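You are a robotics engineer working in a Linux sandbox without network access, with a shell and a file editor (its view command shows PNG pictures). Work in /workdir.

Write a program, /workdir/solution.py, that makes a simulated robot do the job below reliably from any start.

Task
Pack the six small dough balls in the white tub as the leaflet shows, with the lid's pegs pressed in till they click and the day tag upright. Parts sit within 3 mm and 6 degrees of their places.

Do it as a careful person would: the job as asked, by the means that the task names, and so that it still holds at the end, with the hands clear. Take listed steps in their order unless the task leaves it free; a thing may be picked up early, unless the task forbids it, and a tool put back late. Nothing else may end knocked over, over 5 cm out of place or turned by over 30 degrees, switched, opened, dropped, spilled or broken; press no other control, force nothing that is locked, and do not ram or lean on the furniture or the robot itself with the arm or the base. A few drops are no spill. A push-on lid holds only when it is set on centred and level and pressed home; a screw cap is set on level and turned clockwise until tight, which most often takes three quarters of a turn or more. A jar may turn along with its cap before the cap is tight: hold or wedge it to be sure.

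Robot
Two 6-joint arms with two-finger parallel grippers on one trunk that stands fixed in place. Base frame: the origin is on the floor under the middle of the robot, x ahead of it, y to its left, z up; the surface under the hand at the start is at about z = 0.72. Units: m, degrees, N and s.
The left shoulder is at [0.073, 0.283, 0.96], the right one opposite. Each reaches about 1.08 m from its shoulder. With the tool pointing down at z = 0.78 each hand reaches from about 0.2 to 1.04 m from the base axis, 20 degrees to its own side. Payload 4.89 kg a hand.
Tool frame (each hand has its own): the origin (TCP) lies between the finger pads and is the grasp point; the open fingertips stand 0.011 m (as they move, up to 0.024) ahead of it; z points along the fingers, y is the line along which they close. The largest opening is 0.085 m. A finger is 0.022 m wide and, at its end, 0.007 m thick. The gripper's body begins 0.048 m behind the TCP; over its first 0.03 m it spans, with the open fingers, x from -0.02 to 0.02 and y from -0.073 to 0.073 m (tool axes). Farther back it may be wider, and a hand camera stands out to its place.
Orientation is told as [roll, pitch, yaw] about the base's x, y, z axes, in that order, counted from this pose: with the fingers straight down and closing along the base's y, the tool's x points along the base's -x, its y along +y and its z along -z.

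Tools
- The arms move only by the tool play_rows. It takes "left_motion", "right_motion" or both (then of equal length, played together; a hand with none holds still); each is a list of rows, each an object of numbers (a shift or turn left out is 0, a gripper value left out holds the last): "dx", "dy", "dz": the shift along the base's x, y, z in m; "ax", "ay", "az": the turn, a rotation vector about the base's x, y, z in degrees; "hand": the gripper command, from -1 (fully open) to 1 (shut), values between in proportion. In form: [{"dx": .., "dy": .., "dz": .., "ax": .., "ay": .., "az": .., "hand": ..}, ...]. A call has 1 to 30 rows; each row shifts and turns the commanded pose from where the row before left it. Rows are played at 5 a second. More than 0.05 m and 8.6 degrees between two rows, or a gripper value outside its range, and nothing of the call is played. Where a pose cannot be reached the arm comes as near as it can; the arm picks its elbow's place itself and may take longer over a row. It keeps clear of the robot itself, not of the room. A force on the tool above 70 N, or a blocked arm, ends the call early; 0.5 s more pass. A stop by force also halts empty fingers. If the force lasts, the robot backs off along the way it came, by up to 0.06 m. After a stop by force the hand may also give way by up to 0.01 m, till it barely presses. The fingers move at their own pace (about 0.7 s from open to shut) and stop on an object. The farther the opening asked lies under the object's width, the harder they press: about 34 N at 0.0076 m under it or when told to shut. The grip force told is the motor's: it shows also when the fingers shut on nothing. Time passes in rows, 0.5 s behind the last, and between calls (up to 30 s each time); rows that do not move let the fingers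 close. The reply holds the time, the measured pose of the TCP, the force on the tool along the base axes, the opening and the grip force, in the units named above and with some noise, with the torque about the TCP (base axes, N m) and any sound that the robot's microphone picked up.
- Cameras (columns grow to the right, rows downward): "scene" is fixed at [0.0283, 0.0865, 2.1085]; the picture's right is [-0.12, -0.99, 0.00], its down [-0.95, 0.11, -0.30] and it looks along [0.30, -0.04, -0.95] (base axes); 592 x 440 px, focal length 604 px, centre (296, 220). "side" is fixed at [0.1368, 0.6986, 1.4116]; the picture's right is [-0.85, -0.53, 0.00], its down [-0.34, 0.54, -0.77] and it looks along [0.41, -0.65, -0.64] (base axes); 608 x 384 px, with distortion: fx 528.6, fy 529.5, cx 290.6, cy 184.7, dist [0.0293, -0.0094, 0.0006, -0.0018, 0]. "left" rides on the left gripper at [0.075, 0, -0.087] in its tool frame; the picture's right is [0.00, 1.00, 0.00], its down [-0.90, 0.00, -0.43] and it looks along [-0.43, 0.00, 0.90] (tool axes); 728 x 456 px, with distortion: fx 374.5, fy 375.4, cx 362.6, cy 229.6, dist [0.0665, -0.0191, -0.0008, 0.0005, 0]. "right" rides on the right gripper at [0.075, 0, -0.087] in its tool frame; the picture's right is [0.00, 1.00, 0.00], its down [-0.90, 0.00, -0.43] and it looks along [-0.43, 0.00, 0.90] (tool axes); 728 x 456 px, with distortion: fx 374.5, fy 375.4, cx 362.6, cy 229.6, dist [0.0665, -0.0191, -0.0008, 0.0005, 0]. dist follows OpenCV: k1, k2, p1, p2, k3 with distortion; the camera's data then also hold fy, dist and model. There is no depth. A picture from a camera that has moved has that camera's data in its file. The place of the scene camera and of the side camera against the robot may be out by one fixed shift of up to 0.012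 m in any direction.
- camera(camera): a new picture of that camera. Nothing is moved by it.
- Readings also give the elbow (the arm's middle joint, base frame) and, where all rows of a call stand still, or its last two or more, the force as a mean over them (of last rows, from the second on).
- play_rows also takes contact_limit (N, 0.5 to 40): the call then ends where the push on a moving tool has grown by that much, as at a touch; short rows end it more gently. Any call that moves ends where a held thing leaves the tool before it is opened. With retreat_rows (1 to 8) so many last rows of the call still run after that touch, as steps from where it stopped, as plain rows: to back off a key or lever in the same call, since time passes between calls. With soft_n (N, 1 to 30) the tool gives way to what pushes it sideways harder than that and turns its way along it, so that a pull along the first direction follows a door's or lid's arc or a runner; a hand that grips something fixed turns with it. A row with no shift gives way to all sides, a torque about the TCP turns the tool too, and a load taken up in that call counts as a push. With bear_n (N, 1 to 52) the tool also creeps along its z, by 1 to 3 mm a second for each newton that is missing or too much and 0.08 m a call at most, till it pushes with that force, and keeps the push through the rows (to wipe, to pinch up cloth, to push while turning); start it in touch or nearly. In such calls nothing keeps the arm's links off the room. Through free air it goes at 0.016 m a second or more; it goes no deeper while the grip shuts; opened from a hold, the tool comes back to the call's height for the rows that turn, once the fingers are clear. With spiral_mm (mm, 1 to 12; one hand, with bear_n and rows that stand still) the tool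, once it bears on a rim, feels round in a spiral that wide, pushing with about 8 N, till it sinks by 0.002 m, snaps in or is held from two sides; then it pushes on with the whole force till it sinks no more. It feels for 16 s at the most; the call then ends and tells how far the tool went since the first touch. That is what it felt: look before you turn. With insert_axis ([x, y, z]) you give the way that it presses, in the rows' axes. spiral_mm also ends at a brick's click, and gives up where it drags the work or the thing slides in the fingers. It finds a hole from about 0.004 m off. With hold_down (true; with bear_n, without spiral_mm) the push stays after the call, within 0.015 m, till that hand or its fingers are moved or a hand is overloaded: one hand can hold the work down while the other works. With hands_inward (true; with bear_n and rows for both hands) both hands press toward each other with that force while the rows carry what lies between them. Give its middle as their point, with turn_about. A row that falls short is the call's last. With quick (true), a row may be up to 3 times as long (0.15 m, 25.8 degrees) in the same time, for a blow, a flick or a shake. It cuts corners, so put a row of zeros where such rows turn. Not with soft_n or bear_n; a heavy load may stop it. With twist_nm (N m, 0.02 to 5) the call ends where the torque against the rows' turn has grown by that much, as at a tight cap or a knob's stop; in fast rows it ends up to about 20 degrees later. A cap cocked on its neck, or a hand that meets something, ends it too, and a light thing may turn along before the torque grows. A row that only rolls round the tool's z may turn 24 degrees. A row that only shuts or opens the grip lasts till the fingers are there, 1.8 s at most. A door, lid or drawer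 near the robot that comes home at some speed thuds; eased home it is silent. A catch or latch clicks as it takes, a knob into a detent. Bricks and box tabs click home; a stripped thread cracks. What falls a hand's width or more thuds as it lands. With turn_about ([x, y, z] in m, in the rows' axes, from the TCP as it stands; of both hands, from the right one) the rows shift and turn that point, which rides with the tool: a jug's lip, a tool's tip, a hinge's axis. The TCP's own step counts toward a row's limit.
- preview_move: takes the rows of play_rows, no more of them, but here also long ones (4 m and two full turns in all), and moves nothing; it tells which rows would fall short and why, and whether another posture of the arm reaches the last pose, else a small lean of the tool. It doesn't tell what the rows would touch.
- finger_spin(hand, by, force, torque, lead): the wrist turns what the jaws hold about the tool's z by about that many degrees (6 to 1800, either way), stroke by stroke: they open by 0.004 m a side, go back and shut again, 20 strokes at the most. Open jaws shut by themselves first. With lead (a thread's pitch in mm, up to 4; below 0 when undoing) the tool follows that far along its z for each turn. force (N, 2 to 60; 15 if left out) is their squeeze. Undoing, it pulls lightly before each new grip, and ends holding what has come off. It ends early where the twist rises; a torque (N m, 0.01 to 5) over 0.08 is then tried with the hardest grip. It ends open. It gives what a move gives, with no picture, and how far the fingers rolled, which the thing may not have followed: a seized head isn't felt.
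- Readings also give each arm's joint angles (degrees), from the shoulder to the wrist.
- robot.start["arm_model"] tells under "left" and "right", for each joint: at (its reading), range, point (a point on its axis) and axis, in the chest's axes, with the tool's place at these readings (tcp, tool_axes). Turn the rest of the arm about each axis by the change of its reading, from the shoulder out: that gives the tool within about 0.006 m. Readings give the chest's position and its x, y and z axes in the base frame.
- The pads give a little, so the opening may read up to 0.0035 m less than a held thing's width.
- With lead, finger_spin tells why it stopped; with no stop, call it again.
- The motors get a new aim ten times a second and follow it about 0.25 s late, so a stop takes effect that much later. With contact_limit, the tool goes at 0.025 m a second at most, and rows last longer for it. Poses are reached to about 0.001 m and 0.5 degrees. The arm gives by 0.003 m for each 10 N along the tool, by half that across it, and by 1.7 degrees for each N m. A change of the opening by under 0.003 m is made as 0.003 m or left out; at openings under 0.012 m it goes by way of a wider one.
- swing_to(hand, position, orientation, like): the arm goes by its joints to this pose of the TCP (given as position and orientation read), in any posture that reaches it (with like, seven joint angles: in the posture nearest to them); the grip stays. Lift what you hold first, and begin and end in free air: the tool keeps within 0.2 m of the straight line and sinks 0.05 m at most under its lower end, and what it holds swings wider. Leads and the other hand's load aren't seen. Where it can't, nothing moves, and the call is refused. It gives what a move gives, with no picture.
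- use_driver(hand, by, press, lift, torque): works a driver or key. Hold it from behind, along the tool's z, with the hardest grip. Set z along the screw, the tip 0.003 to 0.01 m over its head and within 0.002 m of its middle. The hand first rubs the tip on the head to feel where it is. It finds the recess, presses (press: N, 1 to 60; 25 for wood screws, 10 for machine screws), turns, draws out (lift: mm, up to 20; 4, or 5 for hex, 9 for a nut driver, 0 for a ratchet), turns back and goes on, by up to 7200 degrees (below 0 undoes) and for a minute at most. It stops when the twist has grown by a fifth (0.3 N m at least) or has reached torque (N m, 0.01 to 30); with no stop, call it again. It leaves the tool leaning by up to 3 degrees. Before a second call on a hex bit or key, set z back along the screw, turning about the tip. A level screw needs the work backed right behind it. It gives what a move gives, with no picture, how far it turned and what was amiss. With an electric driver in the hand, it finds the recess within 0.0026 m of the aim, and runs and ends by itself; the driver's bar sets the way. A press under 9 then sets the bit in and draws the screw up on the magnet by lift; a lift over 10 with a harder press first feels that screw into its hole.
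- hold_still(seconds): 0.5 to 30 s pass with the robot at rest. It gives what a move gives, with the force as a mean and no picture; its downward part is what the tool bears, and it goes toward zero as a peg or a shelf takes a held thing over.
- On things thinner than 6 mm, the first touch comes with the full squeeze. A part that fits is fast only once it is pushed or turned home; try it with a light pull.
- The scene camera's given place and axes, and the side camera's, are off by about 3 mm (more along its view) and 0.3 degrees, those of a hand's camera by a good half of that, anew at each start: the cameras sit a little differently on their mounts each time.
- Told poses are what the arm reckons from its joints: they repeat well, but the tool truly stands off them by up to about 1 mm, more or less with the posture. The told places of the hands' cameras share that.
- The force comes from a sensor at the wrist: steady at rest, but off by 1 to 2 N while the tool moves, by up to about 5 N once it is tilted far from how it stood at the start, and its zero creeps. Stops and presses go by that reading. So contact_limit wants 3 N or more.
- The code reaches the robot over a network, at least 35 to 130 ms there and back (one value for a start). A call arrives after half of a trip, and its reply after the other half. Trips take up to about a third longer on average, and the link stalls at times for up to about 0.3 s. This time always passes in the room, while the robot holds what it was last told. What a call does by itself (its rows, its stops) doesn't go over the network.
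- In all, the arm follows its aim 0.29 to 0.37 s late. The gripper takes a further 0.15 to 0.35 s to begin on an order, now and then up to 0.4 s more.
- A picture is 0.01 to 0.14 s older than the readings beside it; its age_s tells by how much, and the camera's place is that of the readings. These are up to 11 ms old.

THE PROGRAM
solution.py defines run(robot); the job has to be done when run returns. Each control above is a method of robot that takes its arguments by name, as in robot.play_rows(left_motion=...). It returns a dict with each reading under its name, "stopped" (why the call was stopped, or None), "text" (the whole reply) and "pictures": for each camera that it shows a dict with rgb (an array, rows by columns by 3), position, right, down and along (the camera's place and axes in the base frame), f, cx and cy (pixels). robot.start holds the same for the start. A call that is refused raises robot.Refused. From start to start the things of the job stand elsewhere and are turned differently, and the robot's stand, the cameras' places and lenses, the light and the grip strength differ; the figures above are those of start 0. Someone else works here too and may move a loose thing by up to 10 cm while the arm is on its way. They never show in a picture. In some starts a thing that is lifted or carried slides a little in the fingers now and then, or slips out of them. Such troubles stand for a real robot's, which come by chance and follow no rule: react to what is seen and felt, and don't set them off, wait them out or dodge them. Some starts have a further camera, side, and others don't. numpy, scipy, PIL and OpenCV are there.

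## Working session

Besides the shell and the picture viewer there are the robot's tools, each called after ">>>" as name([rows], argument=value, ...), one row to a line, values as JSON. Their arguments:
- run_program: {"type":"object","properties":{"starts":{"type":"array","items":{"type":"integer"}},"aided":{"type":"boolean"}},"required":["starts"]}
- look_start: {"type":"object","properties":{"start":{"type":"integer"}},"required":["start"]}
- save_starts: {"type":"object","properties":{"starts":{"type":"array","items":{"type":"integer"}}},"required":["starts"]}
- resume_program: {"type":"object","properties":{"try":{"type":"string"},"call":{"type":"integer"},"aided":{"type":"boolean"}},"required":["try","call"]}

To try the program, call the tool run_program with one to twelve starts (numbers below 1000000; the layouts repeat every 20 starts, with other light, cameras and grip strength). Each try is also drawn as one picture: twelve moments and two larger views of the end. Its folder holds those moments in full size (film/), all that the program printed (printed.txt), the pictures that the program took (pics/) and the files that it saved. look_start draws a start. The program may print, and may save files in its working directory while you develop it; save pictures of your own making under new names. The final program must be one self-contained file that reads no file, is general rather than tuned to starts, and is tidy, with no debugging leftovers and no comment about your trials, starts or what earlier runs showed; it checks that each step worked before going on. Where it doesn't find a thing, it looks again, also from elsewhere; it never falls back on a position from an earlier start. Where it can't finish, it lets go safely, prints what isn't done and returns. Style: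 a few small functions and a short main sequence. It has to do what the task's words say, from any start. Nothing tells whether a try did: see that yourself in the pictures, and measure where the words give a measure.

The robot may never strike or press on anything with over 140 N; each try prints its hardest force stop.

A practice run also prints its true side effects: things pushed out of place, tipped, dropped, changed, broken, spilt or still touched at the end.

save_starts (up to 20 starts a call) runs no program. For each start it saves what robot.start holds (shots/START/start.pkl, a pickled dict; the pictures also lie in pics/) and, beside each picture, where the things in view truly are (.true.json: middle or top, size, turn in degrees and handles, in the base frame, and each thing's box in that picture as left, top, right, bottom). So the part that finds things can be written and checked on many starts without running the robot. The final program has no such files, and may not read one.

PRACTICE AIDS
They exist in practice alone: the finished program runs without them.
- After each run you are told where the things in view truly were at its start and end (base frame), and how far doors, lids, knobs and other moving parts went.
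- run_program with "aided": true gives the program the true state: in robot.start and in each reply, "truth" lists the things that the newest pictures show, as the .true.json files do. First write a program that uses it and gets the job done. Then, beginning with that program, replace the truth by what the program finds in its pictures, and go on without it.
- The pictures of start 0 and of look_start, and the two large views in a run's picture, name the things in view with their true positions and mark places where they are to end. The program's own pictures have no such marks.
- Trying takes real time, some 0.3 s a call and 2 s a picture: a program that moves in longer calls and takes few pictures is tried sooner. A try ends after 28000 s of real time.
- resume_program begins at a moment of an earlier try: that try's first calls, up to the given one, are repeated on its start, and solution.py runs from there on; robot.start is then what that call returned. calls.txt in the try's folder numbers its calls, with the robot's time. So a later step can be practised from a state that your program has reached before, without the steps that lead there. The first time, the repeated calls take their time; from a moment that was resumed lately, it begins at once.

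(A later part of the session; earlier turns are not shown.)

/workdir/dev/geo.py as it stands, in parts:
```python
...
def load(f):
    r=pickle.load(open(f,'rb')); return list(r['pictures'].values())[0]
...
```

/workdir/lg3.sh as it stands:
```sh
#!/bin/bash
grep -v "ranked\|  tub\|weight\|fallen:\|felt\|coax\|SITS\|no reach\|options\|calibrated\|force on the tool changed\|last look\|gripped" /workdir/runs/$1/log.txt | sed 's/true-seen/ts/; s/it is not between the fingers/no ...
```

>>> run_program(starts=[400,401,402,403,404,405,406,407,408,409], aided=false)

```text
start 400: the program ran to its end; ended at 1258 s after 731 calls; force stops 0; side effects: none; picture: runs/047_start400/film.png
truly, at the start (base frame, m): white dough tub middle [0.534, -0.037, 0.746], turned -93.0 degrees; long divider middle [0.393, -0.035, 0.743], turned -91.0 degrees; short divider middle [0.357, -0.034, 0.743], turned -91.0 degrees; short divider middle [0.321, -0.034, 0.743], turned -91.0 degrees; small dough ball middle [0.374, 0.264, 0.741], turned 86.0 degrees; small dough ball middle [0.369, 0.184, 0.741], turned 136.0 degrees; small dough ball middle [0.454, 0.258, 0.741], turned -174.0 degrees; small dough ball middle [0.449, 0.178, 0.741], turned -124.0 degrees; small dough ball middle [0.534, 0.253, 0.741], turned -74.0 degrees; small dough ball middle [0.528, 0.173, 0.741], turned -24.0 degrees; blue tub lid middle [0.48, -0.286, 0.736], turned -2.0 degrees; yellow day tag middle [0.286, -0.299, 0.748], turned -86.0 degrees; red locking peg middle [0.279, -0.202, 0.741], turned 94.0 degrees; red locking peg middle [0.282, -0.245, 0.741], turned 94.0 degrees; leaflet middle [0.783, -0.092, 0.841], turned -87.0 degrees; brown takeaway box lid flap middle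 [0.54, -0.437, 0.721], turned to 0.0 degrees (shut 90.0, open 0.0)
truly, at the end (base frame, m): white dough tub middle [0.532, -0.039, 0.746], turned -94.0 degrees; long divider middle [0.541, -0.04, 0.741], turned -94.0 degrees; short divider middle [0.539, -0.076, 0.741], turned 176.0 degrees; short divider middle [0.544, -0.004, 0.741], turned 176.0 degrees; small dough ball middle [0.374, 0.264, 0.741], turned 86.0 degrees; small dough ball middle [0.369, 0.184, 0.741], turned 136.0 degrees; small dough ball middle [0.454, 0.258, 0.741], turned -174.0 degrees; small dough ball middle [0.449, 0.178, 0.741], turned -124.0 degrees; small dough ball middle [0.534, 0.253, 0.741], turned -74.0 degrees; small dough ball middle [0.528, 0.173, 0.741], turned -24.0 degrees; blue tub lid middle [0.48, -0.286, 0.736], turned -2.0 degrees; yellow day tag middle [0.286, -0.299, 0.748], turned -86.0 degrees; red locking peg middle [0.279, -0.202, 0.741], turned 94.0 degrees; red locking peg middle [0.282, -0.245, 0.741], turned 94.0 degrees; brown takeaway box left back ear middle [0.417, -0.639, 0.721], turned to 0.0 degrees (shut 90.0, open 0.0); brown takeaway box left lid wing middle [0.428, -0.532, 0.721], turned to 0.0 degrees (shut 90.0, open 0.0)
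truly, parts that move: brown takeaway box lid flap turns from 90 (shut) to 0 (open) degrees: 0 at the start, 0 to 0 on the way, 0 at the end; brown takeaway box left back ear turns from 90 (shut) to 0 (open) degrees: 0 at the start, 0 to 0 on the way, 0 at the end; brown takeaway box left lid wing turns from 90 (shut) to 0 (open) degrees: 0 at the start, 0 to 0 on the way, 0 at the end
long divider: it is not between the fingers; looking again
long divider: it is not between the fingers; looking again
long divider: it is not between the fingers; looking again
long divider: it doesn't go in; looking again
long divider: it doesn't go in; looking again
long divider: it doesn't go in; looking again
short divider: it is not between the fingers; looking again
short divider: it is not between the fingers; looking again
The tub is packed.

start 401: the program ran to its end; ended at 441 s after 273 calls; force stops 0; side effects: none; picture: runs/047_start401/film.png
truly, at the start (base frame, m): white dough tub middle [0.668, -0.076, 0.746], turned -96.0 degrees; long divider middle [0.512, -0.093, 0.743], turned -81.0 degrees; short divider middle [0.476, -0.099, 0.743], turned -81.0 degrees; short divider middle [0.44, -0.104, 0.743], turned -81.0 degrees; small dough ball middle [0.504, 0.255, 0.741], turned 79.0 degrees; small dough ball middle [0.489, 0.176, 0.741], turned 129.0 degrees; small dough ball middle [0.583, 0.24, 0.741], turned 179.0 degrees; small dough ball middle [0.568, 0.161, 0.741], turned -131.0 degrees; small dough ball middle [0.661, 0.225, 0.741], turned -81.0 degrees; small dough ball middle [0.646, 0.146, 0.741], turned -31.0 degrees; blue tub lid middle [0.638, -0.32, 0.736], turned 1.0 degrees; yellow day tag middle [0.456, -0.37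, 0.748], turned -89.0 degrees; red locking peg middle [0.455, -0.273, 0.741], turned 91.0 degrees; red locking peg middle [0.456, -0.316, 0.741], turned 91.0 degrees; oiled steel tray middle [0.575, 0.201, 0.724], turned -101.0 degrees; peg holder middle [0.456, -0.328, 0.729], turned -89.0 degrees
truly, at the end (base frame, m): white dough tub middle [0.665, -0.077, 0.746], turned -96.0 degrees; long divider middle [0.675, -0.078, 0.741], turned -96.0 degrees; short divider middle [0.671, -0.113, 0.741], turned 174.0 degrees; short divider middle [0.679, -0.042, 0.741], turned 173.0 degrees; small dough ball middle [0.504, 0.255, 0.741], turned 79.0 degrees; small dough ball middle [0.489, 0.176, 0.741], turned 129.0 degrees; small dough ball middle [0.583, 0.24, 0.741], turned 179.0 degrees; small dough ball middle [0.568, 0.161, 0.741], turned -131.0 degrees; small dough ball middle [0.661, 0.225, 0.741], turned -81.0 degrees; small dough ball middle [0.646, 0.146, 0.741], turned -31.0 degrees; blue tub lid middle [0.638, -0.32, 0.736], turned 1.0 degrees; yellow day tag middle [0.456, -0.37, 0.748], turned -89.0 degrees; red locking peg middle [0.455, -0.273, 0.741], turned 91.0 degrees; red locking peg middle [0.456, -0.316, 0.741], turned 91.0 degrees; brown takeaway box left lid wing middle [0.578, -0.582, 0.721], turned to 0.0 degrees (shut 90.0, open 0.0); brown takeaway box left back ear middle [0.567, -0.689, 0.721], turned to 0.0 degrees (shut 90.0, open 0.0)
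truly, parts that move: brown takeaway box left lid wing turns from 90 (shut) to 0 (open) degrees: 0 at the start, 0 to 0 on the way, 0 at the end; brown takeaway box left back ear turns from 90 (shut) to 0 (open) degrees: 0 at the start, 0 to 0 on the way, 0 at the end
long divider: it is not between the fingers; looking again
short divider: it is not between the fingers; looking again
short divider: it is not between the fingers; looking again
The tub is packed.

start 402: the program ran to its end; ended at 1034 s after 846 calls; force stops 0; side effects: none; picture: runs/047_start402/film.png
truly, at the start (base frame, m): white dough tub middle [0.465, -0.004, 0.746], turned -86.0 degrees; long divider middle [0.332, 0.014, 0.743], turned -86.0 degrees; short divider middle [0.296, 0.012, 0.743], turned -86.0 degrees; short divider middle [0.261, 0.01, 0.743], turned -86.0 degrees; small dough ball middle [0.275, 0.29, 0.741], turned 122.0 degrees; small dough ball middle [0.317, 0.222, 0.741], turned 172.0 degrees; small dough ball middle [0.343, 0.332, 0.741], turned -138.0 degrees; small dough ball middle [0.385, 0.264, 0.741], turned -88.0 degrees; small dough ball middle [0.411, 0.374, 0.741], turned -38.0 degrees; small dough ball middle [0.453, 0.306, 0.741], turned 12.0 degrees; blue tub lid middle [0.434, -0.247, 0.736], turned -3.0 degrees; yellow day tag middle [0.239, -0.233, 0.748], turned -87.0 degrees; red locking peg middle [0.234, -0.136, 0.741], turned 93.0 degrees; red locking peg middle [0.236, -0.179, 0.741], turned 93.0 degrees; oiled steel tray middle [0.364, 0.298, 0.724], turned -58.0 degrees; leaflet middle [0.733, 0.096, 0.841], turned -97.0 degrees
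truly, at the end (base frame, m): white dough tub middle [0.448, -0.007, 0.746], turned -86.0 degrees; long divider middle [0.457, -0.007, 0.741], turned 94.0 degrees; short divider middle [0.46, -0.042, 0.741], turned 4.0 degrees; short divider middle [0.455, 0.03, 0.741], turned 4.0 degrees; small dough ball middle [0.275, 0.29, 0.741], turned 122.0 degrees; small dough ball middle [0.317, 0.222, 0.741], turned 172.0 degrees; small dough ball middle [0.343, 0.332, 0.741], turned -138.0 degrees; small dough ball middle [0.385, 0.264, 0.741], turned -88.0 degrees; small dough ball middle [0.411, 0.374, 0.741], turned -38.0 degrees; small dough ball middle [0.453, 0.306, 0.741], turned 12.0 degrees; blue tub lid middle [0.434, -0.247, 0.736], turned -3.0 degrees; yellow day tag middle [0.239, -0.233, 0.748], turned -87.0 degrees; red locking peg middle [0.234, -0.136, 0.741], turned 93.0 degrees; red locking peg middle [0.236, -0.179, 0.741], turned 93.0 degrees; brown takeaway box back wall middle [0.49, -0.588, 0.721], turned to -0.0 degrees (shut 90.0, open 0.0); brown takeaway box left back ear middle [0.367, -0.589, 0.721], turned to 0.0 degrees (shut 90.0, open 0.0)
truly, parts that move: brown takeaway box back wall turns from 90 (shut) to 0 (open) degrees: -0 at the start, -0 to -0 on the way, -0 at the end; brown takeaway box left back ear turns from 90 (shut) to 0 (open) degrees: 0 at the start, 0 to 0 on the way, 0 at the end
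long divider: it is not between the fingers; looking again
short divider: it is not between the fingers; looking again
short divider: it is not between the fingers; looking again
short divider: it is not between the fingers; looking again
short divider: it is not between the fingers; looking again
short divider: something is in the fingers' way; looking again
short divider: it is not between the fingers; looking again
short divider: it is not between the fingers; looking again
short divider: it is not between the fingers; looking again
short divider: it is not between the fingers; looking again
The tub is packed.

start 403: the program ran to its end; ended at 945 s after 758 calls; force stops 0; side effects: none; picture: runs/047_start403/film.png
truly, at the start (base frame, m): white dough tub middle [0.567, 0.01, 0.746], turned -95.0 degrees; long divider middle [0.416, 0.064, 0.743], turned -89.0 degrees; short divider middle [0.38, 0.063, 0.743], turned -89.0 degrees; short divider middle [0.344, 0.063, 0.743], turned -89.0 degrees; small dough ball middle [0.452, 0.345, 0.741], turned 79.0 degrees; small dough ball middle [0.437, 0.267, 0.741], turned 129.0 degrees; small dough ball middle [0.53, 0.33, 0.741], turned 179.0 degrees; small dough ball middle [0.515, 0.252, 0.741], turned -131.0 degrees; small dough ball middle [0.609, 0.315, 0.741], turned -81.0 degrees; small dough ball middle [0.594, 0.237, 0.741], turned -31.0 degrees; blue tub lid middle [0.544, -0.241, 0.736], turned -5.0 degrees; yellow day tag middle [0.359, -0.28, 0.748], turned -76.0 degrees; red locking peg middle [0.336, -0.186, 0.741], turned 104.0 degrees; red locking peg middle [0.346, -0.228, 0.741], turned 104.0 degrees; peg holder middle [0.349, -0.239, 0.729], turned -76.0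 degrees; divider rack middle [0.38, 0.063, 0.729], turned -89.0 degrees
truly, at the end (base frame, m): white dough tub middle [0.566, 0.011, 0.746], turned -95.0 degrees; long divider middle [0.576, 0.01, 0.741], turned 85.0 degrees; short divider middle [0.573, -0.026, 0.741], turned -5.0 degrees; short divider middle [0.466, 0.04, 0.722], turned -94.0 degrees; small dough ball middle [0.452, 0.345, 0.741], turned 79.0 degrees; small dough ball middle [0.437, 0.267, 0.741], turned 129.0 degrees; small dough ball middle [0.53, 0.33, 0.741], turned 179.0 degrees; small dough ball middle [0.515, 0.252, 0.741], turned -131.0 degrees; small dough ball middle [0.609, 0.315, 0.741], turned -81.0 degrees; small dough ball middle [0.594, 0.237, 0.741], turned -31.0 degrees; blue tub lid middle [0.544, -0.241, 0.736], turned -5.0 degrees; yellow day tag middle [0.359, -0.28, 0.748], turned -76.0 degrees; red locking peg middle [0.336, -0.186, 0.741], turned 104.0 degrees; red locking peg middle [0.346, -0.228, 0.741], turned 104.0 degrees; brown takeaway box left back ear middle [0.467, -0.589, 0.721], turned to 0.0 degrees (shut 90.0, open 0.0); brown takeaway box left side middle [0.467, -0.697, 0.721], turned to 0.0 degrees (shut 90.0, open 0.0)
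truly, parts that move: brown takeaway box left back ear turns from 90 (shut) to 0 (open) degrees: 0 at the start, 0 to 0 on the way, 0 at the end; brown takeaway box left side turns from 90 (shut) to 0 (open) degrees: 0 at the start, 0 to 0 on the way, 0 at the end
long divider: it is not between the fingers; looking again
short divider: it is not between the fingers; looking again
short divider: it is not between the fingers; looking again
short divider: it is not between the fingers; looking again
short divider: it is not between the fingers; looking again
short divider: something is in the fingers' way; looking again
short divider: it is not between the fingers; looking again
Stopped: the short divider doesn't get to its place. Not in place: short divider

start 404: the program ran to its end; ended at 493 s after 291 calls; force stops 0; side effects: none; picture: runs/047_start404/film.png
truly, at the start (base frame, m): white dough tub middle [0.439, 0.0, 0.746], turned -89.0 degrees; long divider middle [0.314, -0.042, 0.743], turned -90.0 degrees; short divider middle [0.279, -0.041, 0.743], turned -90.0 degrees; short divider middle [0.243, -0.041, 0.743], turned -90.0 degrees; small dough ball middle [0.301, 0.323, 0.741], turned 86.0 degrees; small dough ball middle [0.295, 0.243, 0.741], turned 136.0 degrees; small dough ball middle [0.38, 0.317, 0.741], turned -174.0 degrees; small dough ball middle [0.375, 0.238, 0.741], turned -124.0 degrees; small dough ball middle [0.46, 0.312, 0.741], turned -74.0 degrees; small dough ball middle [0.455, 0.232, 0.741], turned -24.0 degrees; blue tub lid middle [0.478, -0.243, 0.736], turned 0.0 degrees; yellow day tag middle [0.278, -0.28, 0.748], turned -84.0 degrees; red locking peg middle [0.267, -0.183, 0.741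], turned 96.0 degrees; red locking peg middle [0.272, -0.226, 0.741], turned 96.0 degrees; leaflet middle [0.688, 0.107, 0.841], turned -84.0 degrees; oiled steel tray middle [0.378, 0.278, 0.724], turned -94.0 degrees
truly, at the end (base frame, m): white dough tub middle [0.437, -0.001, 0.746], turned -88.0 degrees; long divider middle [0.445, -0.001, 0.741], turned -88.0 degrees; short divider middle [0.447, -0.037, 0.741], turned -178.0 degrees; short divider middle [0.444, 0.036, 0.741], turned 2.0 degrees; small dough ball middle [0.301, 0.323, 0.741], turned 86.0 degrees; small dough ball middle [0.295, 0.243, 0.741], turned 136.0 degrees; small dough ball middle [0.38, 0.317, 0.741], turned -174.0 degrees; small dough ball middle [0.375, 0.238, 0.741], turned -124.0 degrees; small dough ball middle [0.46, 0.312, 0.741], turned -74.0 degrees; small dough ball middle [0.455, 0.232, 0.741], turned -24.0 degrees; blue tub lid middle [0.478, -0.243, 0.736], turned 0.0 degrees; yellow day tag middle [0.278, -0.28, 0.748], turned -84.0 degrees; red locking peg middle [0.267, -0.183, 0.741], turned 96.0 degrees; red locking peg middle [0.272, -0.226, 0.741], turned 96.0 degrees; brown takeaway box back wall middle [0.49, -0.588, 0.721], turned to -0.0 degrees (shut 90.0, open 0.0); brown takeaway box left back ear middle [0.367, -0.589, 0.721], turned to 0.0 degrees (shut 90.0, open 0.0)
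truly, parts that move: brown takeaway box back wall turns from 90 (shut) to 0 (open) degrees: -0 at the start, -0 to -0 on the way, -0 at the end; brown takeaway box left back ear turns from 90 (shut) to 0 (open) degrees: 0 at the start, 0 to 0 on the way, 0 at the end
long divider: it is not between the fingers; looking again
short divider: it is not between the fingers; looking again
short divider: it is not between the fingers; looking again
The tub is packed.

start 405: the program ran to its end; ended at 455 s after 450 calls; force stops 0; side effects: none; picture: runs/047_start405/film.png
truly, at the start (base frame, m): white dough tub middle [0.553, -0.075, 0.746], turned -94.0 degrees; long divider middle [0.41, -0.069, 0.743], turned -92.0 degrees; short divider middle [0.374, -0.068, 0.743], turned -92.0 degrees; short divider middle [0.338, -0.067, 0.743], turned -92.0 degrees; small dough ball middle [0.422, 0.212, 0.741], turned 121.0 degrees; small dough ball middle [0.463, 0.144, 0.741], turned 171.0 degrees; small dough ball middle [0.49, 0.253, 0.741], turned -139.0 degrees; small dough ball middle [0.532, 0.185, 0.741], turned -89.0 degrees; small dough ball middle [0.559, 0.295, 0.741], turned -39.0 degrees; small dough ball middle [0.6, 0.226, 0.741], turned 11.0 degrees; blue tub lid middle [0.606, -0.331, 0.736], turned -5.0 degrees; yellow day tag middle [0.355, -0.316, 0.748], turned -90.0 degrees; red locking peg middle [0.355, -0.219, 0.741], turned 90.0 degrees; red locking peg middle [0.355, -0.262, 0.741], turned 90.0 degrees; brown takeaway box lid flap middle [0.59, -0.487, 0.721], turned to 0.0 degrees (shut 90.0, open 0.0); brown takeaway box right lid wing middle [0.703, -0.582, 0.721], turned to 0.0 degrees (shut 90.0, open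 0.0)
truly, at the end (base frame, m): white dough tub middle [0.553, -0.075, 0.746], turned -94.0 degrees; long divider middle [0.442, -0.071, 0.722], turned -92.0 degrees; short divider middle [0.373, -0.068, 0.743], turned -92.0 degrees; short divider middle [0.337, -0.067, 0.743], turned -92.0 degrees; small dough ball middle [0.422, 0.212, 0.741], turned 121.0 degrees; small dough ball middle [0.463, 0.144, 0.741], turned 171.0 degrees; small dough ball middle [0.49, 0.253, 0.741], turned -139.0 degrees; small dough ball middle [0.532, 0.185, 0.741], turned -89.0 degrees; small dough ball middle [0.559, 0.295, 0.741], turned -39.0 degrees; small dough ball middle [0.6, 0.226, 0.741], turned 11.0 degrees; blue tub lid middle [0.606, -0.331, 0.736], turned -5.0 degrees; yellow day tag middle [0.355, -0.316, 0.748], turned -90.0 degrees; red locking peg middle [0.355, -0.219, 0.741], turned 90.0 degrees; red locking peg middle [0.355, -0.262, 0.741], turned 90.0 degrees; brown takeaway box left lid wing middle [0.478, -0.582, 0.721], turned to 0.0 degrees (shut 90.0, open 0.0); brown takeaway box left back ear middle [0.467, -0.689, 0.721], turned to 0.0 degrees (shut 90.0, open 0.0)
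truly, parts that move: brown takeaway box lid flap turns from 90 (shut) to 0 (open) degrees: 0 at the start, 0 to 0 on the way, 0 at the end; brown takeaway box right lid wing turns from 90 (shut) to 0 (open) degrees: 0 at the start, 0 to 0 on the way, 0 at the end; brown takeaway box left lid wing turns from 90 (shut) to 0 (open) degrees: 0 at the start, 0 to 0 on the way, 0 at the end; brown takeaway box left back ear turns from 90 (shut) to 0 (open) degrees: 0 at the start, 0 to 0 on the way, 0 at the end
long divider: it is not between the fingers; looking again
Stopped: the long divider doesn't get to its place. Not in place: long divider, short divider, short divider

start 406: the program ran to its end; ended at 845 s after 887 calls; force stops 0; side effects: none; picture: runs/047_start406/film.png
truly, at the start (base frame, m): white dough tub middle [0.623, -0.054, 0.746], turned -86.0 degrees; long divider middle [0.469, -0.077, 0.743], turned -81.0 degrees; short divider middle [0.433, -0.083, 0.743], turned -81.0 degrees; short divider middle [0.398, -0.088, 0.743], turned -81.0 degrees; small dough ball middle [0.498, 0.272, 0.741], turned 86.0 degrees; small dough ball middle [0.492, 0.193, 0.741], turned 136.0 degrees; small dough ball middle [0.578, 0.267, 0.741], turned -174.0 degrees; small dough ball middle [0.572, 0.187, 0.741], turned -124.0 degrees; small dough ball middle [0.657, 0.261, 0.741], turned -74.0 degrees; small dough ball middle [0.652, 0.182, 0.741], turned -24.0 degrees; blue tub lid middle [0.587, -0.295, 0.736], turned 2.0 degrees; yellow day tag middle [0.393, -0.327, 0.748], turned -88.0 degrees; red locking peg middle [0.389, -0.23, 0.741], turned 92.0 degrees; red locking peg middle [0.391, -0.273, 0.741], turned 92.0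 degrees; oiled steel tray middle [0.575, 0.227, 0.724], turned -94.0 degrees; peg holder middle [0.391, -0.285, 0.729], turned -88.0 degrees
truly, at the end (base frame, m): white dough tub middle [0.621, -0.054, 0.746], turned -86.0 degrees; long divider middle [0.63, -0.053, 0.741], turned 94.0 degrees; short divider middle [0.632, -0.089, 0.741], turned -176.0 degrees; short divider middle [0.511, -0.058, 0.722], turned -72.0 degrees; small dough ball middle [0.498, 0.272, 0.741], turned 86.0 degrees; small dough ball middle [0.492, 0.193, 0.741], turned 136.0 degrees; small dough ball middle [0.578, 0.267, 0.741], turned -174.0 degrees; small dough ball middle [0.572, 0.187, 0.741], turned -124.0 degrees; small dough ball middle [0.657, 0.261, 0.741], turned -74.0 degrees; small dough ball middle [0.652, 0.182, 0.741], turned -24.0 degrees; blue tub lid middle [0.587, -0.295, 0.736], turned 2.0 degrees; yellow day tag middle [0.393, -0.327, 0.748], turned -88.0 degrees; red locking peg middle [0.389, -0.23, 0.741], turned 92.0 degrees; red locking peg middle [0.391, -0.273, 0.741], turned 92.0 degrees; brown takeaway box left back ear middle [0.517, -0.639, 0.721], turned to 0.0 degrees (shut 90.0, open 0.0); brown takeaway box left lid wing middle [0.528, -0.532, 0.721], turned to 0.0 degrees (shut 90.0, open 0.0)
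truly, parts that move: brown takeaway box left back ear turns from 90 (shut) to 0 (open) degrees: 0 at the start, 0 to 0 on the way, 0 at the end; brown takeaway box left lid wing turns from 90 (shut) to 0 (open) degrees: 0 at the start, 0 to 0 on the way, 0 at the end
long divider: it is not between the fingers; looking again
short divider: it is not between the fingers; looking again
short divider: it is not between the fingers; looking again
Stopped: the short divider doesn't get to its place. Not in place: short divider

start 407: the program ran to its end; ended at 703 s after 403 calls; force stops 0; side effects: none; picture: runs/047_start407/film.png
truly, at the start (base frame, m): white dough tub middle [0.606, -0.145, 0.746], turned -99.0 degrees; long divider middle [0.446, -0.129, 0.743], turned -92.0 degrees; short divider middle [0.41, -0.128, 0.743], turned -92.0 degrees; short divider middle [0.374, -0.127, 0.743], turned -92.0 degrees; small dough ball middle [0.519, 0.186, 0.741], turned 78.0 degrees; small dough ball middle [0.502, 0.107, 0.741], turned 128.0 degrees; small dough ball middle [0.597, 0.169, 0.741], turned 178.0 degrees; small dough ball middle [0.58, 0.091, 0.741], turned -132.0 degrees; small dough ball middle [0.675, 0.153, 0.741], turned -82.0 degrees; small dough ball middle [0.659, 0.074, 0.741], turned -32.0 degrees; blue tub lid middle [0.595, -0.39, 0.736], turned 0.0 degrees; yellow day tag middle [0.4, -0.405, 0.748], turned -88.0 degrees; red locking peg middle [0.397, -0.308, 0.741], turned 92.0 degrees; red locking peg middle [0.398, -0.351, 0.741], turned 92.0 degrees; brown takeaway box lid flap middle [0.64, -0.537, 0.721], turned to 0.0 degrees (shut 90.0, open 0.0); oiled steel tray middle [0.589, 0.13, 0.724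], turned -102.0 degrees
truly, at the end (base frame, m): white dough tub middle [0.606, -0.145, 0.746], turned -99.0 degrees; long divider middle [0.44, -0.128, 0.743], turned -88.0 degrees; short divider middle [0.426, -0.126, 0.743], turned -87.0 degrees; short divider middle [0.39, -0.128, 0.743], turned -87.0 degrees; small dough ball middle [0.519, 0.186, 0.741], turned 78.0 degrees; small dough ball middle [0.502, 0.107, 0.741], turned 128.0 degrees; small dough ball middle [0.597, 0.169, 0.741], turned 178.0 degrees; small dough ball middle [0.58, 0.091, 0.741], turned -132.0 degrees; small dough ball middle [0.675, 0.153, 0.741], turned -82.0 degrees; small dough ball middle [0.659, 0.074, 0.741], turned -32.0 degrees; blue tub lid middle [0.595, -0.39, 0.736], turned 0.0 degrees; yellow day tag middle [0.4, -0.405, 0.748], turned -88.0 degrees; red locking peg middle [0.397, -0.308, 0.741], turned 92.0 degrees; red locking peg middle [0.398, -0.351, 0.741], turned 92.0 degrees; brown takeaway box left lid wing middle [0.528, -0.632, 0.721], turned to 0.0 degrees (shut 90.0, open 0.0); brown takeaway box left back ear middle [0.517, -0.739, 0.721], turned to 0.0 degrees (shut 90.0, open 0.0)
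truly, parts that move: brown takeaway box lid flap turns from 90 (shut) to 0 (open) degrees: 0 at the start, 0 to 0 on the way, 0 at the end; brown takeaway box left lid wing turns from 90 (shut) to 0 (open) degrees: 0 at the start, 0 to 0 on the way, 0 at the end; brown takeaway box left back ear turns from 90 (shut) to 0 (open) degrees: 0 at the start, 0 to 0 on the way, 0 at the end
long divider: it is not between the fingers; looking again
long divider: it is not between the fingers; looking again
long divider: it is not between the fingers; looking again
long divider: it is not between the fingers; looking again
long divider: something is in the fingers' way; looking again
long divider: it is not between the fingers; looking again
Stopped: the long divider doesn't get to its place. Not in place: long divider, short divider, short divider

start 408: the program ran to its end; ended at 488 s after 302 calls; force stops 0; side effects: none; picture: runs/047_start408/film.png
truly, at the start (base frame, m): white dough tub middle [0.581, -0.065, 0.746], turned -95.0 degrees; long divider middle [0.426, -0.056, 0.743], turned -107.0 degrees; short divider middle [0.392, -0.045, 0.743], turned -107.0 degrees; short divider middle [0.358, -0.035, 0.743], turned -107.0 degrees; small dough ball middle [0.407, 0.255, 0.741], turned 79.0 degrees; small dough ball middle [0.392, 0.177, 0.741], turned 129.0 degrees; small dough ball middle [0.486, 0.24, 0.741], turned 179.0 degrees; small dough ball middle [0.471, 0.162, 0.741], turned -131.0 degrees; small dough ball middle [0.564, 0.225, 0.741], turned -81.0 degrees; small dough ball middle [0.549, 0.147, 0.741], turned -31.0 degrees; blue tub lid middle [0.543, -0.324, 0.736], turned -10.0 degrees; yellow day tag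 middle [0.359, -0.348, 0.748], turned -84.0 degrees; red locking peg middle [0.349, -0.251, 0.741], turned 96.0 degrees; red locking peg middle [0.353, -0.294, 0.741], turned 96.0 degrees; oiled steel tray middle [0.478, 0.201, 0.724], turned -101.0 degrees; divider rack middle [0.392, -0.045, 0.729], turned -107.0 degrees
truly, at the end (base frame, m): white dough tub middle [0.554, -0.055, 0.746], turned -93.0 degrees; long divider middle [0.563, -0.055, 0.741], turned -93.0 degrees; short divider middle [0.561, -0.092, 0.741], turned 177.0 degrees; short divider middle [0.565, -0.019, 0.741], turned 176.0 degrees; small dough ball middle [0.407, 0.255, 0.741], turned 79.0 degrees; small dough ball middle [0.392, 0.177, 0.741], turned 129.0 degrees; small dough ball middle [0.486, 0.24, 0.741], turned 179.0 degrees; small dough ball middle [0.471, 0.162, 0.741], turned -131.0 degrees; small dough ball middle [0.564, 0.225, 0.741], turned -81.0 degrees; small dough ball middle [0.549, 0.147, 0.741], turned -31.0 degrees; blue tub lid middle [0.543, -0.324, 0.736], turned -10.0 degrees; yellow day tag middle [0.359, -0.348, 0.748], turned -84.0 degrees; red locking peg middle [0.349, -0.251, 0.741], turned 96.0 degrees; red locking peg middle [0.353, -0.294, 0.741], turned 96.0 degrees; brown takeaway box left lid wing middle [0.478, -0.582, 0.721], turned to 0.0 degrees (shut 90.0, open 0.0); brown takeaway box left back ear middle [0.467, -0.689, 0.721], turned to 0.0 degrees (shut 90.0, open 0.0)
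truly, parts that move: brown takeaway box left lid wing turns from 90 (shut) to 0 (open) degrees: 0 at the start, 0 to 0 on the way, 0 at the end; brown takeaway box left back ear turns from 90 (shut) to 0 (open) degrees: 0 at the start, 0 to 0 on the way, 0 at the end
long divider: it is not between the fingers; looking again
long divider: something is in the fingers' way; looking again
short divider: it is not between the fingers; looking again
short divider: it is not between the fingers; looking again
The tub is packed.

start 409: the program ran to its end; ended at 523 s after 312 calls; force stops 0; side effects: none; picture: runs/047_start409/film.png
truly, at the start (base frame, m): white dough tub middle [0.446, -0.13, 0.746], turned -86.0 degrees; long divider middle [0.317, -0.134, 0.743], turned -86.0 degrees; short divider middle [0.281, -0.136, 0.743], turned -86.0 degrees; short divider middle [0.245, -0.139, 0.743], turned -86.0 degrees; small dough ball middle [0.305, 0.174, 0.741], turned 104.0 degrees; small dough ball middle [0.325, 0.096, 0.741], turned 154.0 degrees; small dough ball middle [0.383, 0.193, 0.741], turned -156.0 degrees; small dough ball middle [0.402, 0.115, 0.741], turned -106.0 degrees; small dough ball middle [0.461, 0.212, 0.741], turned -56.0 degrees; small dough ball middle [0.48, 0.135, 0.741], turned -6.0 degrees; blue tub lid middle [0.447, -0.385, 0.736], turned -2.0 degrees; yellow day tag middle [0.238, -0.379, 0.748], turned -96.0 degrees; red locking peg middle [0.248, -0.282, 0.741], turned 84.0 degrees; red locking peg middle [0.244, -0.325, 0.741], turned 84.0 degrees; brown takeaway box lid flap middle [0.49, -0.537, 0.721], turned to 0.0 degrees (shut 90.0, open 0.0); brown takeaway box right lid wing middle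 [0.603, -0.632, 0.721], turned to 0.0 degrees (shut 90.0, open 0.0)
truly, at the end (base frame, m): white dough tub middle [0.445, -0.131, 0.746], turned -86.0 degrees; long divider middle [0.454, -0.13, 0.741], turned -86.0 degrees; short divider middle [0.456, -0.167, 0.741], turned -176.0 degrees; short divider middle [0.451, -0.094, 0.741], turned -176.0 degrees; small dough ball middle [0.305, 0.174, 0.741], turned 104.0 degrees; small dough ball middle [0.325, 0.096, 0.741], turned 154.0 degrees; small dough ball middle [0.383, 0.193, 0.741], turned -156.0 degrees; small dough ball middle [0.402, 0.115, 0.741], turned -106.0 degrees; small dough ball middle [0.461, 0.212, 0.741], turned -56.0 degrees; small dough ball middle [0.48, 0.135, 0.741], turned -6.0 degrees; blue tub lid middle [0.447, -0.385, 0.736], turned -2.0 degrees; yellow day tag middle [0.238, -0.379, 0.748], turned -96.0 degrees; red locking peg middle [0.248, -0.282, 0.741], turned 84.0 degrees; red locking peg middle [0.244, -0.325, 0.741], turned 84.0 degrees; red seal ring middle [0.495, 0.575, 0.724], turned 90.0 degrees; brown takeaway box left lid wing middle [0.378, -0.632, 0.721], turned to 0.0 degrees (shut 90.0, open 0.0)
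truly, parts that move: brown takeaway box lid flap turns from 90 (shut) to 0 (open) degrees: 0 at the start, 0 to 0 on the way, 0 at the end; brown takeaway box right lid wing turns from 90 (shut) to 0 (open) degrees: 0 at the start, 0 to 0 on the way, 0 at the end; brown takeaway box left lid wing turns from 90 (shut) to 0 (open) degrees: 0 at the start, 0 to 0 on the way, 0 at the end; brown takeaway box lid turns from 90 (shut) to 0 (open) degrees: 0 at the start, 0 to 0 on the way, 0 at the end
long divider: it is not between the fingers; looking again
short divider: it is not between the fingers; looking again
short divider: it is not between the fingers; looking again
The tub is packed.
```

```bash
cd /workdir; cp dev/final_a.py solution.py; for r in 403 405 406; do echo "=== $r"; ./lg3.sh 047_start$r "PRACTICE" 200 150 | tail -32 | head -26; done; echo === 407; ./lg3.sh 047_start407 "PRACTICE" 45 150
```

```text
=== 403
  inspect short divider [463.2 41.6 723.1 -85.2 0.9 79.7] FREE 0.92 
  caged 34.8 10.1
FAILED not held [444 67 750 -85 1 2] 560.9 | since grasp 0.0 s 0 mm
 SURVEY short divider [444.  67.]
  inspect short divider [480.6 39.3 722 89.3 0 -90] FREE 0.91 
  dragged [-15 0.2 0 0 0 0] [449.4 -3.7 748 -1 -0.4 -0.1] [ 1.7 -1.1  4.8]
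  inspect short divider [468.7 39.1 722 89.3 0 -90] FREE 0.78 
FAILED something is in the fingers' way [452 98 749 -90 0 0] 646.9 
 SURVEY short divider [452.  98.]
  inspect short divider [468.7 39.2 722.3 89.3 0 -90] FREE 0.82 
  caged 35.5 9.9
FAILED not held [453 67 750 -90 0 0] 710.0 | since grasp 0.0 s 0 mm
 SURVEY short divider [453.  67.]
  inspect short divider [483.3 38.5 722.2 -93.8 0 90] FREE 0.89 
NOROOM [483 38 722 -94 0 90]
  inspect short divider [482.4 38.6 721.6 86.4 0 -90] FREE 0.91 
NOROOM [482 39 722 86 0 -90]
  inspect short divider [483.3 38.5 722.3 86.2 0 -90] FREE 0.89 
NOROOM [483 39 722 86 0 -90]
  inspect short divider [482.6 38.5 722.1 86.4 0 -90] FREE 0.88 
NOROOM [483 38 722 86 0 -90]
  inspect short divider [483.4 38.5 722.1 86.2 0 -90] FREE 0.89 
NOROOM [483 39 722 86 0 -90]
  inspect short divider [482.7 38.3 722 -93.6 0 90] FREE 0.89 
NOROOM [483 38 722 -94 0 90]
  inspect short divider [483.3 38.2 722.2 -93.8 0 90] FREE 0.92 
=== 405
PRACTICE DROP long divider | since grasp 7.6 s 187 mm
FAILED not held [531 -76 834 86 -3 0] 124.8 | since grasp 7.6 s 187 mm
 SURVEY long divider [531. -76.]
  inspect long divider [424.9 -70.5 722.4 -92.3 0 -90] FREE 0.94 
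NOROOM [425 -71 722 -92 0 -90]
  inspect long divider [425.7 -69.4 721.9 -92.3 0 -90] FREE 0.94 
NOROOM [426 -69 722 -92 0 -90]
  inspect long divider [425 -70.4 722.2 -92.4 0 -90] FREE 0.94 
NOROOM [425 -70 722 -92 0 -90]
  inspect long divider [425.4 -69.5 722.6 -92.3 0 -90] FREE 0.93 
NOROOM [425 -70 723 -92 0 -90]
  inspect long divider [424.8 -70.4 723 87.7 0 90] FREE 0.94 
NOROOM [425 -70 723 88 0 90]
  inspect long divider [425.1 -69.4 722.8 87.7 0 90] FREE 0.91 
NOROOM [425 -69 723 88 0 90]
  inspect long divider [424.5 -70.3 720.6 87.6 0.1 83.8] FREE 0.94 
NOROOM [425 -70 721 88 0 84]
  inspect long divider [425.2 -69.4 720 -92.3 0 -83.8] FREE 0.94 
NOROOM [425 -69 720 -92 0 -84]
  inspect long divider [425.3 -70.3 722.7 -92.4 0 -90] FREE 0.91 
NOROOM [425 -70 723 -92 0 -90]
  inspect long divider [425.2 -69.4 720 -92.3 0 -83.8] FREE 0.95 
NOROOM [425 -69 720 -92 0 -84]
  inspect long divider [425 -70.5 722.2 87.6 0 90] FREE 0.92 
NOROOM [425 -71 722 88 0 90]
  inspect long divider [425.5 -69.3 722.1 -92.3 0 -90] FREE 0.93 
=== 406
STEP short divider 488.2
  inspect short divider [397.8 -87.9 726 -81 0 0] level 0.89 
PRACTICE DROP short divider | since grasp 8.3 s 193 mm
FAILED not held [518 -39 833 -32 -3 0] 521.7 | since grasp 8.3 s 193 mm
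 SURVEY short divider [518. -39.]
  inspect short divider [495.1 -63.3 722.2 107.8 0 90] FREE 0.92 
NOROOM [495 -63 722 108 0 90]
  inspect short divider [494.2 -62.9 722 -72.3 0 -90] FREE 0.92 
NOROOM [494 -63 722 -72 0 -90]
  inspect short divider [494.8 -63.1 722.2 -72.2 0 -90] FREE 0.93 
NOROOM [495 -63 722 -72 0 -90]
  inspect short divider [494.3 -62.9 721.9 -72.3 0 -90] FREE 0.94 
NOROOM [494 -63 722 -72 0 -90]
  inspect short divider [495.1 -63.3 722 -72.2 0 -90] FREE 0.91 
NOROOM [495 -63 722 -72 0 -90]
  inspect short divider [494.2 -62.9 721.8 107.7 0 90] FREE 0.94 
NOROOM [494 -63 722 108 0 90]
  inspect short divider [494.9 -63.3 722 107.8 0 90] FREE 0.93 
NOROOM [495 -63 722 108 0 90]
  inspect short divider [494.2 -63 721.8 107.7 0 90] FREE 0.93 
NOROOM [494 -63 722 108 0 90]
  inspect short divider [494.7 -63.3 722.1 -72.2 0 -90] FREE 0.91 
NOROOM [495 -63 722 -72 0 -90]
  inspect short divider [494.2 -63 722.6 -72.3 0 -90] FREE 0.93 
NOROOM [494 -63 723 -72 0 -90]
  inspect short divider [494.8 -63.5 722.4 -72.2 0 -90] FREE 0.91 
=== 407
PRACTICE DROP long divider | since grasp 7.3 s 202 mm
FAILED not held [581 -144 834 82 -3 0] 121.1 | since grasp 7.3 s 202 mm
 SURVEY long divider [ 581. -144.]
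 SURVEY long divider [ 438. -117.]
  inspect long divider [445.3 -129.4 751.8 -91.7 -0.1 135.7] FREE 0.93 
  caged 30.8 6.0
FAILED not held [434 -40 752 88 0 -10] 203.1 | since grasp 0.0 s 0 mm
 SURVEY long divider [434. -40.]
  inspect long divider [413.4 -130.3 753.7 91.6 -3.7 129.7] FREE 0.48 
FAILED not held [432 -150 758 92 -3 15] 275.5 | since grasp 0.0 s 0 mm
 SURVEY long divider [ 432. -150.]
  inspect long divider [430.5 -128.8 760.4 -86.9 0 180] FREE 0.99 
  dragged [15 0.8 0 0 0 0] [449.3 -192 781.9 3.1 0.2 0.1] [ 0.6  0.6 -0.1]
  inspect long divider [452.7 -127.3 751.7 93.2 0 -136] FREE 0.98 
  caged 30.8 6.2
FAILED not held [443 -218 752 93 0 -10] 387.9 | since grasp 0.0 s 0 mm
 SURVEY long divider [ 443. -218.]
  inspect long divider [424.3 -128.4 749.6 91.3 0.5 131.9] FREE 0.58 
FAILED something is in the fingers' way [440 -108 780 91 1 6] 455.8 
 SURVEY long divider [ 440. -108.]
  inspect long divider [424.6 -128.4 750.1 -88.6 -0.3 -132.7] FREE 0.62 
FAILED not held [441 -218 751 92 0 6] 521.0 | since grasp 0.0 s 0 mm
 SURVEY long divider [ 441. -218.]
  inspect long divider [440.4 -127.7 760.5 92.1 0 180] FREE 0.97 
NOROOM [440 -128 760 92 0 180]
  inspect long divider [440.2 -127.8 759.8 92.2 0 180] FREE 0.98 
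NOROOM [440 -128 760 92 0 180]
  inspect long divider [440.3 -127 759.9 -88 0 180] FREE 0.97 
NOROOM [440 -127 760 -88 0 180]
  inspect long divider [440.1 -127.8 759.5 -87.8 0 180] FREE 0.96 
NOROOM [440 -128 760 -88 0 180]
  inspect long divider [440.2 -127.3 759.5 -87.9 0.1 180] FREE 0.98 
NOROOM [440 -127 760 -88 0 180]
  inspect long divider [440.4 -127.7 759.8 -87.9 0.1 179.7] FREE 0.97 
NOROOM [440 -128 760 -88 0 180]
  inspect long divider [440.3 -127.2 759.5 92.1 0 180] FREE 0.97 
NOROOM [440 -127 759 92 0 180]
  inspect long divider [440.2 -127.9 759.6 92.2 0 180] FREE 0.96 
```

View /workdir/runs/047_start405/film.png

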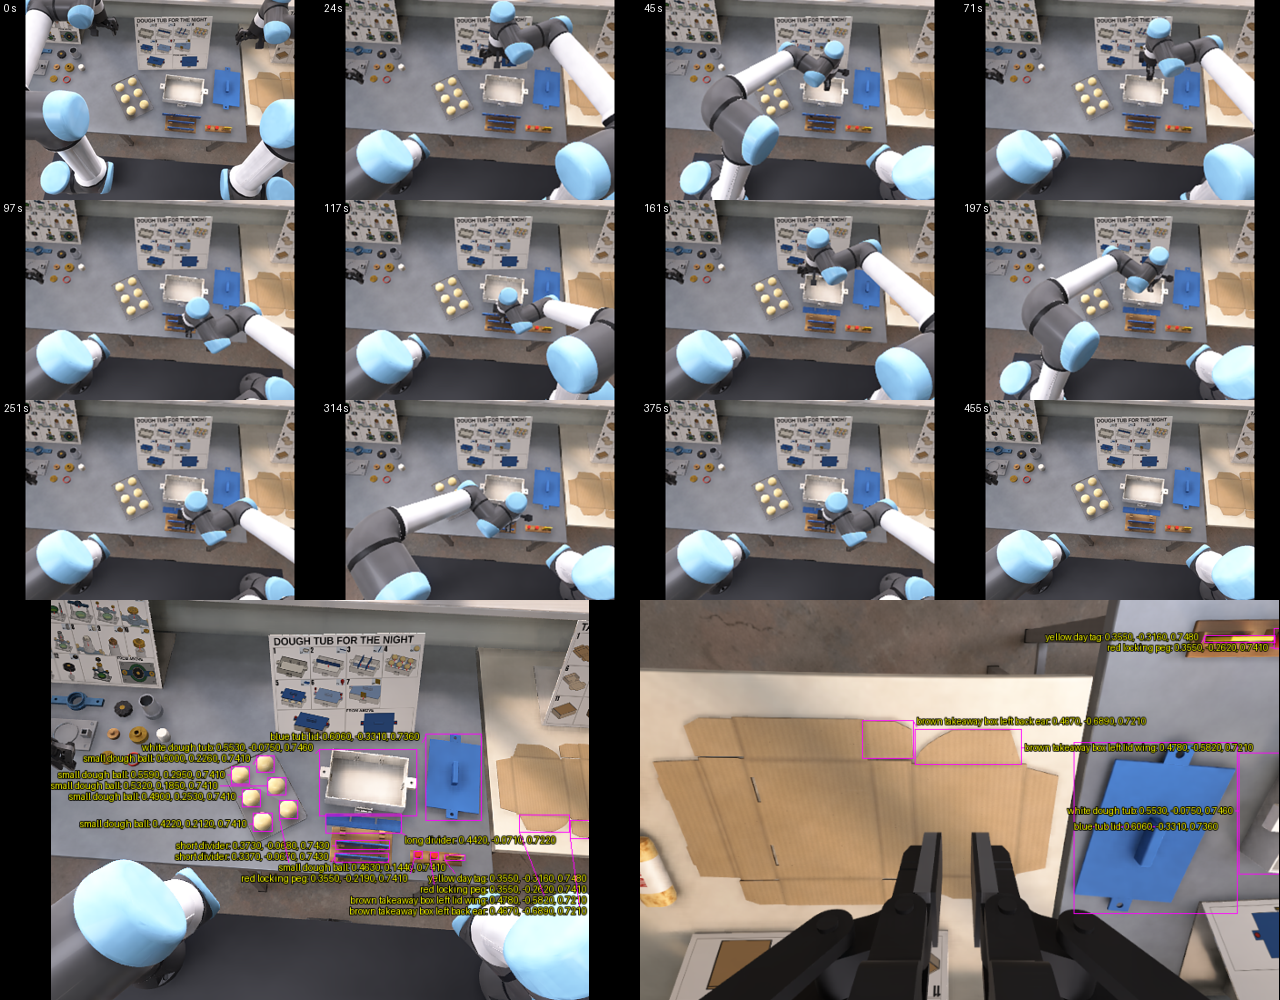

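```bash
cd /workdir; grep -h -o '"name": "divider rack".\{0,260\}' -r shots/*/pics/*scene.true.json 2>/dev/null | head -2; python - <<'EOF'
import json,glob
n=0
for f in sorted(glob.glob('/workdir/shots/*/**/*.true.json',recursive=True)):
    d=json.load(open(f)); d=d if isinstance(d,list) else d.get('things',d)
    for t in d:
        if isinstance(t,dict) and ('rack' in t['name'] or 'holder' in t['name']) and n<4: print({k:t[k] for k in t if k!='box'}); n+=1
EOF
echo === 400; ./lg3.sh 047_start400 "PRACTICE" 48 150; echo === 402;  ./lg3.sh 047_start402 "STEP short" 60 150
```

```text
"name": "divider rack", "centre": [0.583, -0.108, 0.729], "size": [0.17, 0.1, 0.018], "yaw": -95.0, "tilt": 0, "foot_top_z": [0.72, 0.738], "box": [212, 182, 295, 241]}]}
"name": "divider rack", "centre": [0.374, -0.068, 0.729], "size": [0.17, 0.1, 0.018], "yaw": -92.0, "tilt": 0, "foot_top_z": [0.72, 0.738], "box": [279, 223, 358, 278]}]}
{'name': 'peg holder', 'centre': [0.456, -0.328, 0.729], 'size': [0.14, 0.036, 0.018], 'yaw': -89.0, 'tilt': 0, 'foot_top_z': [0.72, 0.738]}
{'name': 'peg holder', 'centre': [0.456, -0.328, 0.729], 'size': [0.14, 0.036, 0.018], 'yaw': -89.0, 'tilt': 0, 'foot_top_z': [0.72, 0.738]}
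{'name': 'peg holder', 'centre': [0.456, -0.328, 0.729], 'size': [0.14, 0.036, 0.018], 'yaw': -89.0, 'tilt': 0, 'foot_top_z': [0.72, 0.738]}
{'name': 'peg holder', 'centre': [0.456, -0.328, 0.729], 'size': [0.14, 0.036, 0.018], 'yaw': -89.0, 'tilt': 0, 'foot_top_z': [0.72, 0.738]}
=== 400
PRACTICE DROP short divider | since grasp 6.4 s 66 mm
FAILED not held [355 -54 830 89 0 0] 1022.0 | since grasp 6.4 s 66 mm
 SURVEY short divider [355. -54.]
  inspect short divider [355 -32.4 725.7 88.8 0 0] FREE 0.93 
    depth [-1.1 -0.4 -0. ] False
  inspect short divider [537.2 -75.6 724 -3.5 0 0] level 0.97 
STEP short divider 1110.0
  inspect short divider [319.6 -33 726 -91 0 0] level 0.97 
PRACTICE DROP short divider | since grasp 9.5 s 310 mm
FAILED not held [562 -5 838 -4 -6 0] 1145.3 | since grasp 9.5 s 310 mm
 SURVEY short divider [562.  -5.]
  inspect short divider [583 -15.8 740.8 -120.3 -12.8 65.9] FREE 0.88 
  in hand 1.6 [-1.5 -0.   0.3] -0.1 0.99 
    depth [-1.  -0.2  0.1] False
  inspect short divider [542.1 -3.7 724 -3.8 0 0] level 0.94 
=== 402
STEP short divider 256.6
  inspect short divider [296.2 11.4 726 -86.2 0 0] level 0.88 
PRACTICE DROP short divider | since grasp 6.7 s 66 mm
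FAILED not held [297 -8 829 -86 0 0] 288.1 | since grasp 6.7 s 66 mm
 SURVEY short divider [297.  -8.]
  inspect short divider [295.7 10.3 726.1 93.7 0 0] FREE 0.92 
    depth [-1.5 -0.3  0.2] False
  inspect short divider [473.8 -42 724 3.4 0 0] level 0.92 
STEP short divider 375.2
  inspect short divider [260.2 9 726 -86.3 0 0] level 0.92 
PRACTICE DROP short divider | since grasp 7.5 s 130 mm
FAILED not held [322 29 831 -57 -2 0] 408.7 | since grasp 7.5 s 130 mm
 SURVEY short divider [322.  29.]
  inspect short divider [271.2 5.7 727.4 93 0 44] FREE 0.97 
  caged 30.7 6.4
FAILED not held [280 34 753 -87 0 10] 464.4 | since grasp 0.0 s 0 mm
 SURVEY short divider [280.  34.]
  inspect short divider [286.6 5.7 727.3 92.9 0 -44.4] FREE 0.93 
  caged 30.7 6.5
FAILED not held [276 34 753 -87 0 -10] 530.9 | since grasp 0.0 s 0 mm
 SURVEY short divider [276.  34.]
  inspect short divider [266.1 4.8 727.8 -88 0 -44] FREE 0.96 
FAILED something is in the fingers' way [309 -14 774 -88 0 -43] 595.3 
 SURVEY short divider [309. -14.]
  inspect short divider [265.9 4.7 727.5 92 0 44] FREE 0.97 
  caged 30.4 6.1
FAILED not held [275 33 753 -88 0 10] 654.4 | since grasp 0.0 s 0 mm
 SURVEY short divider [275.  33.]
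  inspect short divider [281.6 3.8 727.2 -87.7 0 44.3] FREE 0.91 
  caged 30.7 6.5
FAILED not held [271 31 753 -87 0 -10] 722.1 | since grasp 0.0 s 0 mm
 SURVEY short divider [271.  31.]
  inspect short divider [266.7 2.7 727.5 92.6 0 44] FREE 0.98 
  caged 31.3 6.2
FAILED not held [275 31 753 -87 0 10] 790.9 | since grasp 0.0 s 0 mm
 SURVEY short divider [275.  31.]
  inspect short divider [283.8 2.6 726.6 92.8 0.1 -44.4] FREE 0.95 
  dragged [-0.7 15 0 0 0 0] [269.4 60.1 776.9 2.9 0.1 -0.1] [ 0.5 -0.2  4.2]
  inspect short divider [284.8 5.9 727.3 92.8 -0.1 -44.2] FREE 0.93 
  dragged [-8.1 12.6 0 0 0 0] [276.6 39.3 767.7 -177.1 -30.1 -1.6] [0.1 0.  1.9]
  inspect short divider [277.2 9.8 727.3 92.7 0 -44.3] FREE 0.9 
  caged 31.3 6.4
FAILED not held [266 38 753 -87 0 -10] 932.9 | since grasp 0.0 s 0 mm
 SURVEY short divider [266.  38.]
  inspect short divider [263.1 9 726.7 93 -0.1 9.5] FREE 0.97 
    depth [-1.  -0.9  0.3] False
  inspect short divider [454.2 29.6 724 3.6 0 0] level 0.94 
```

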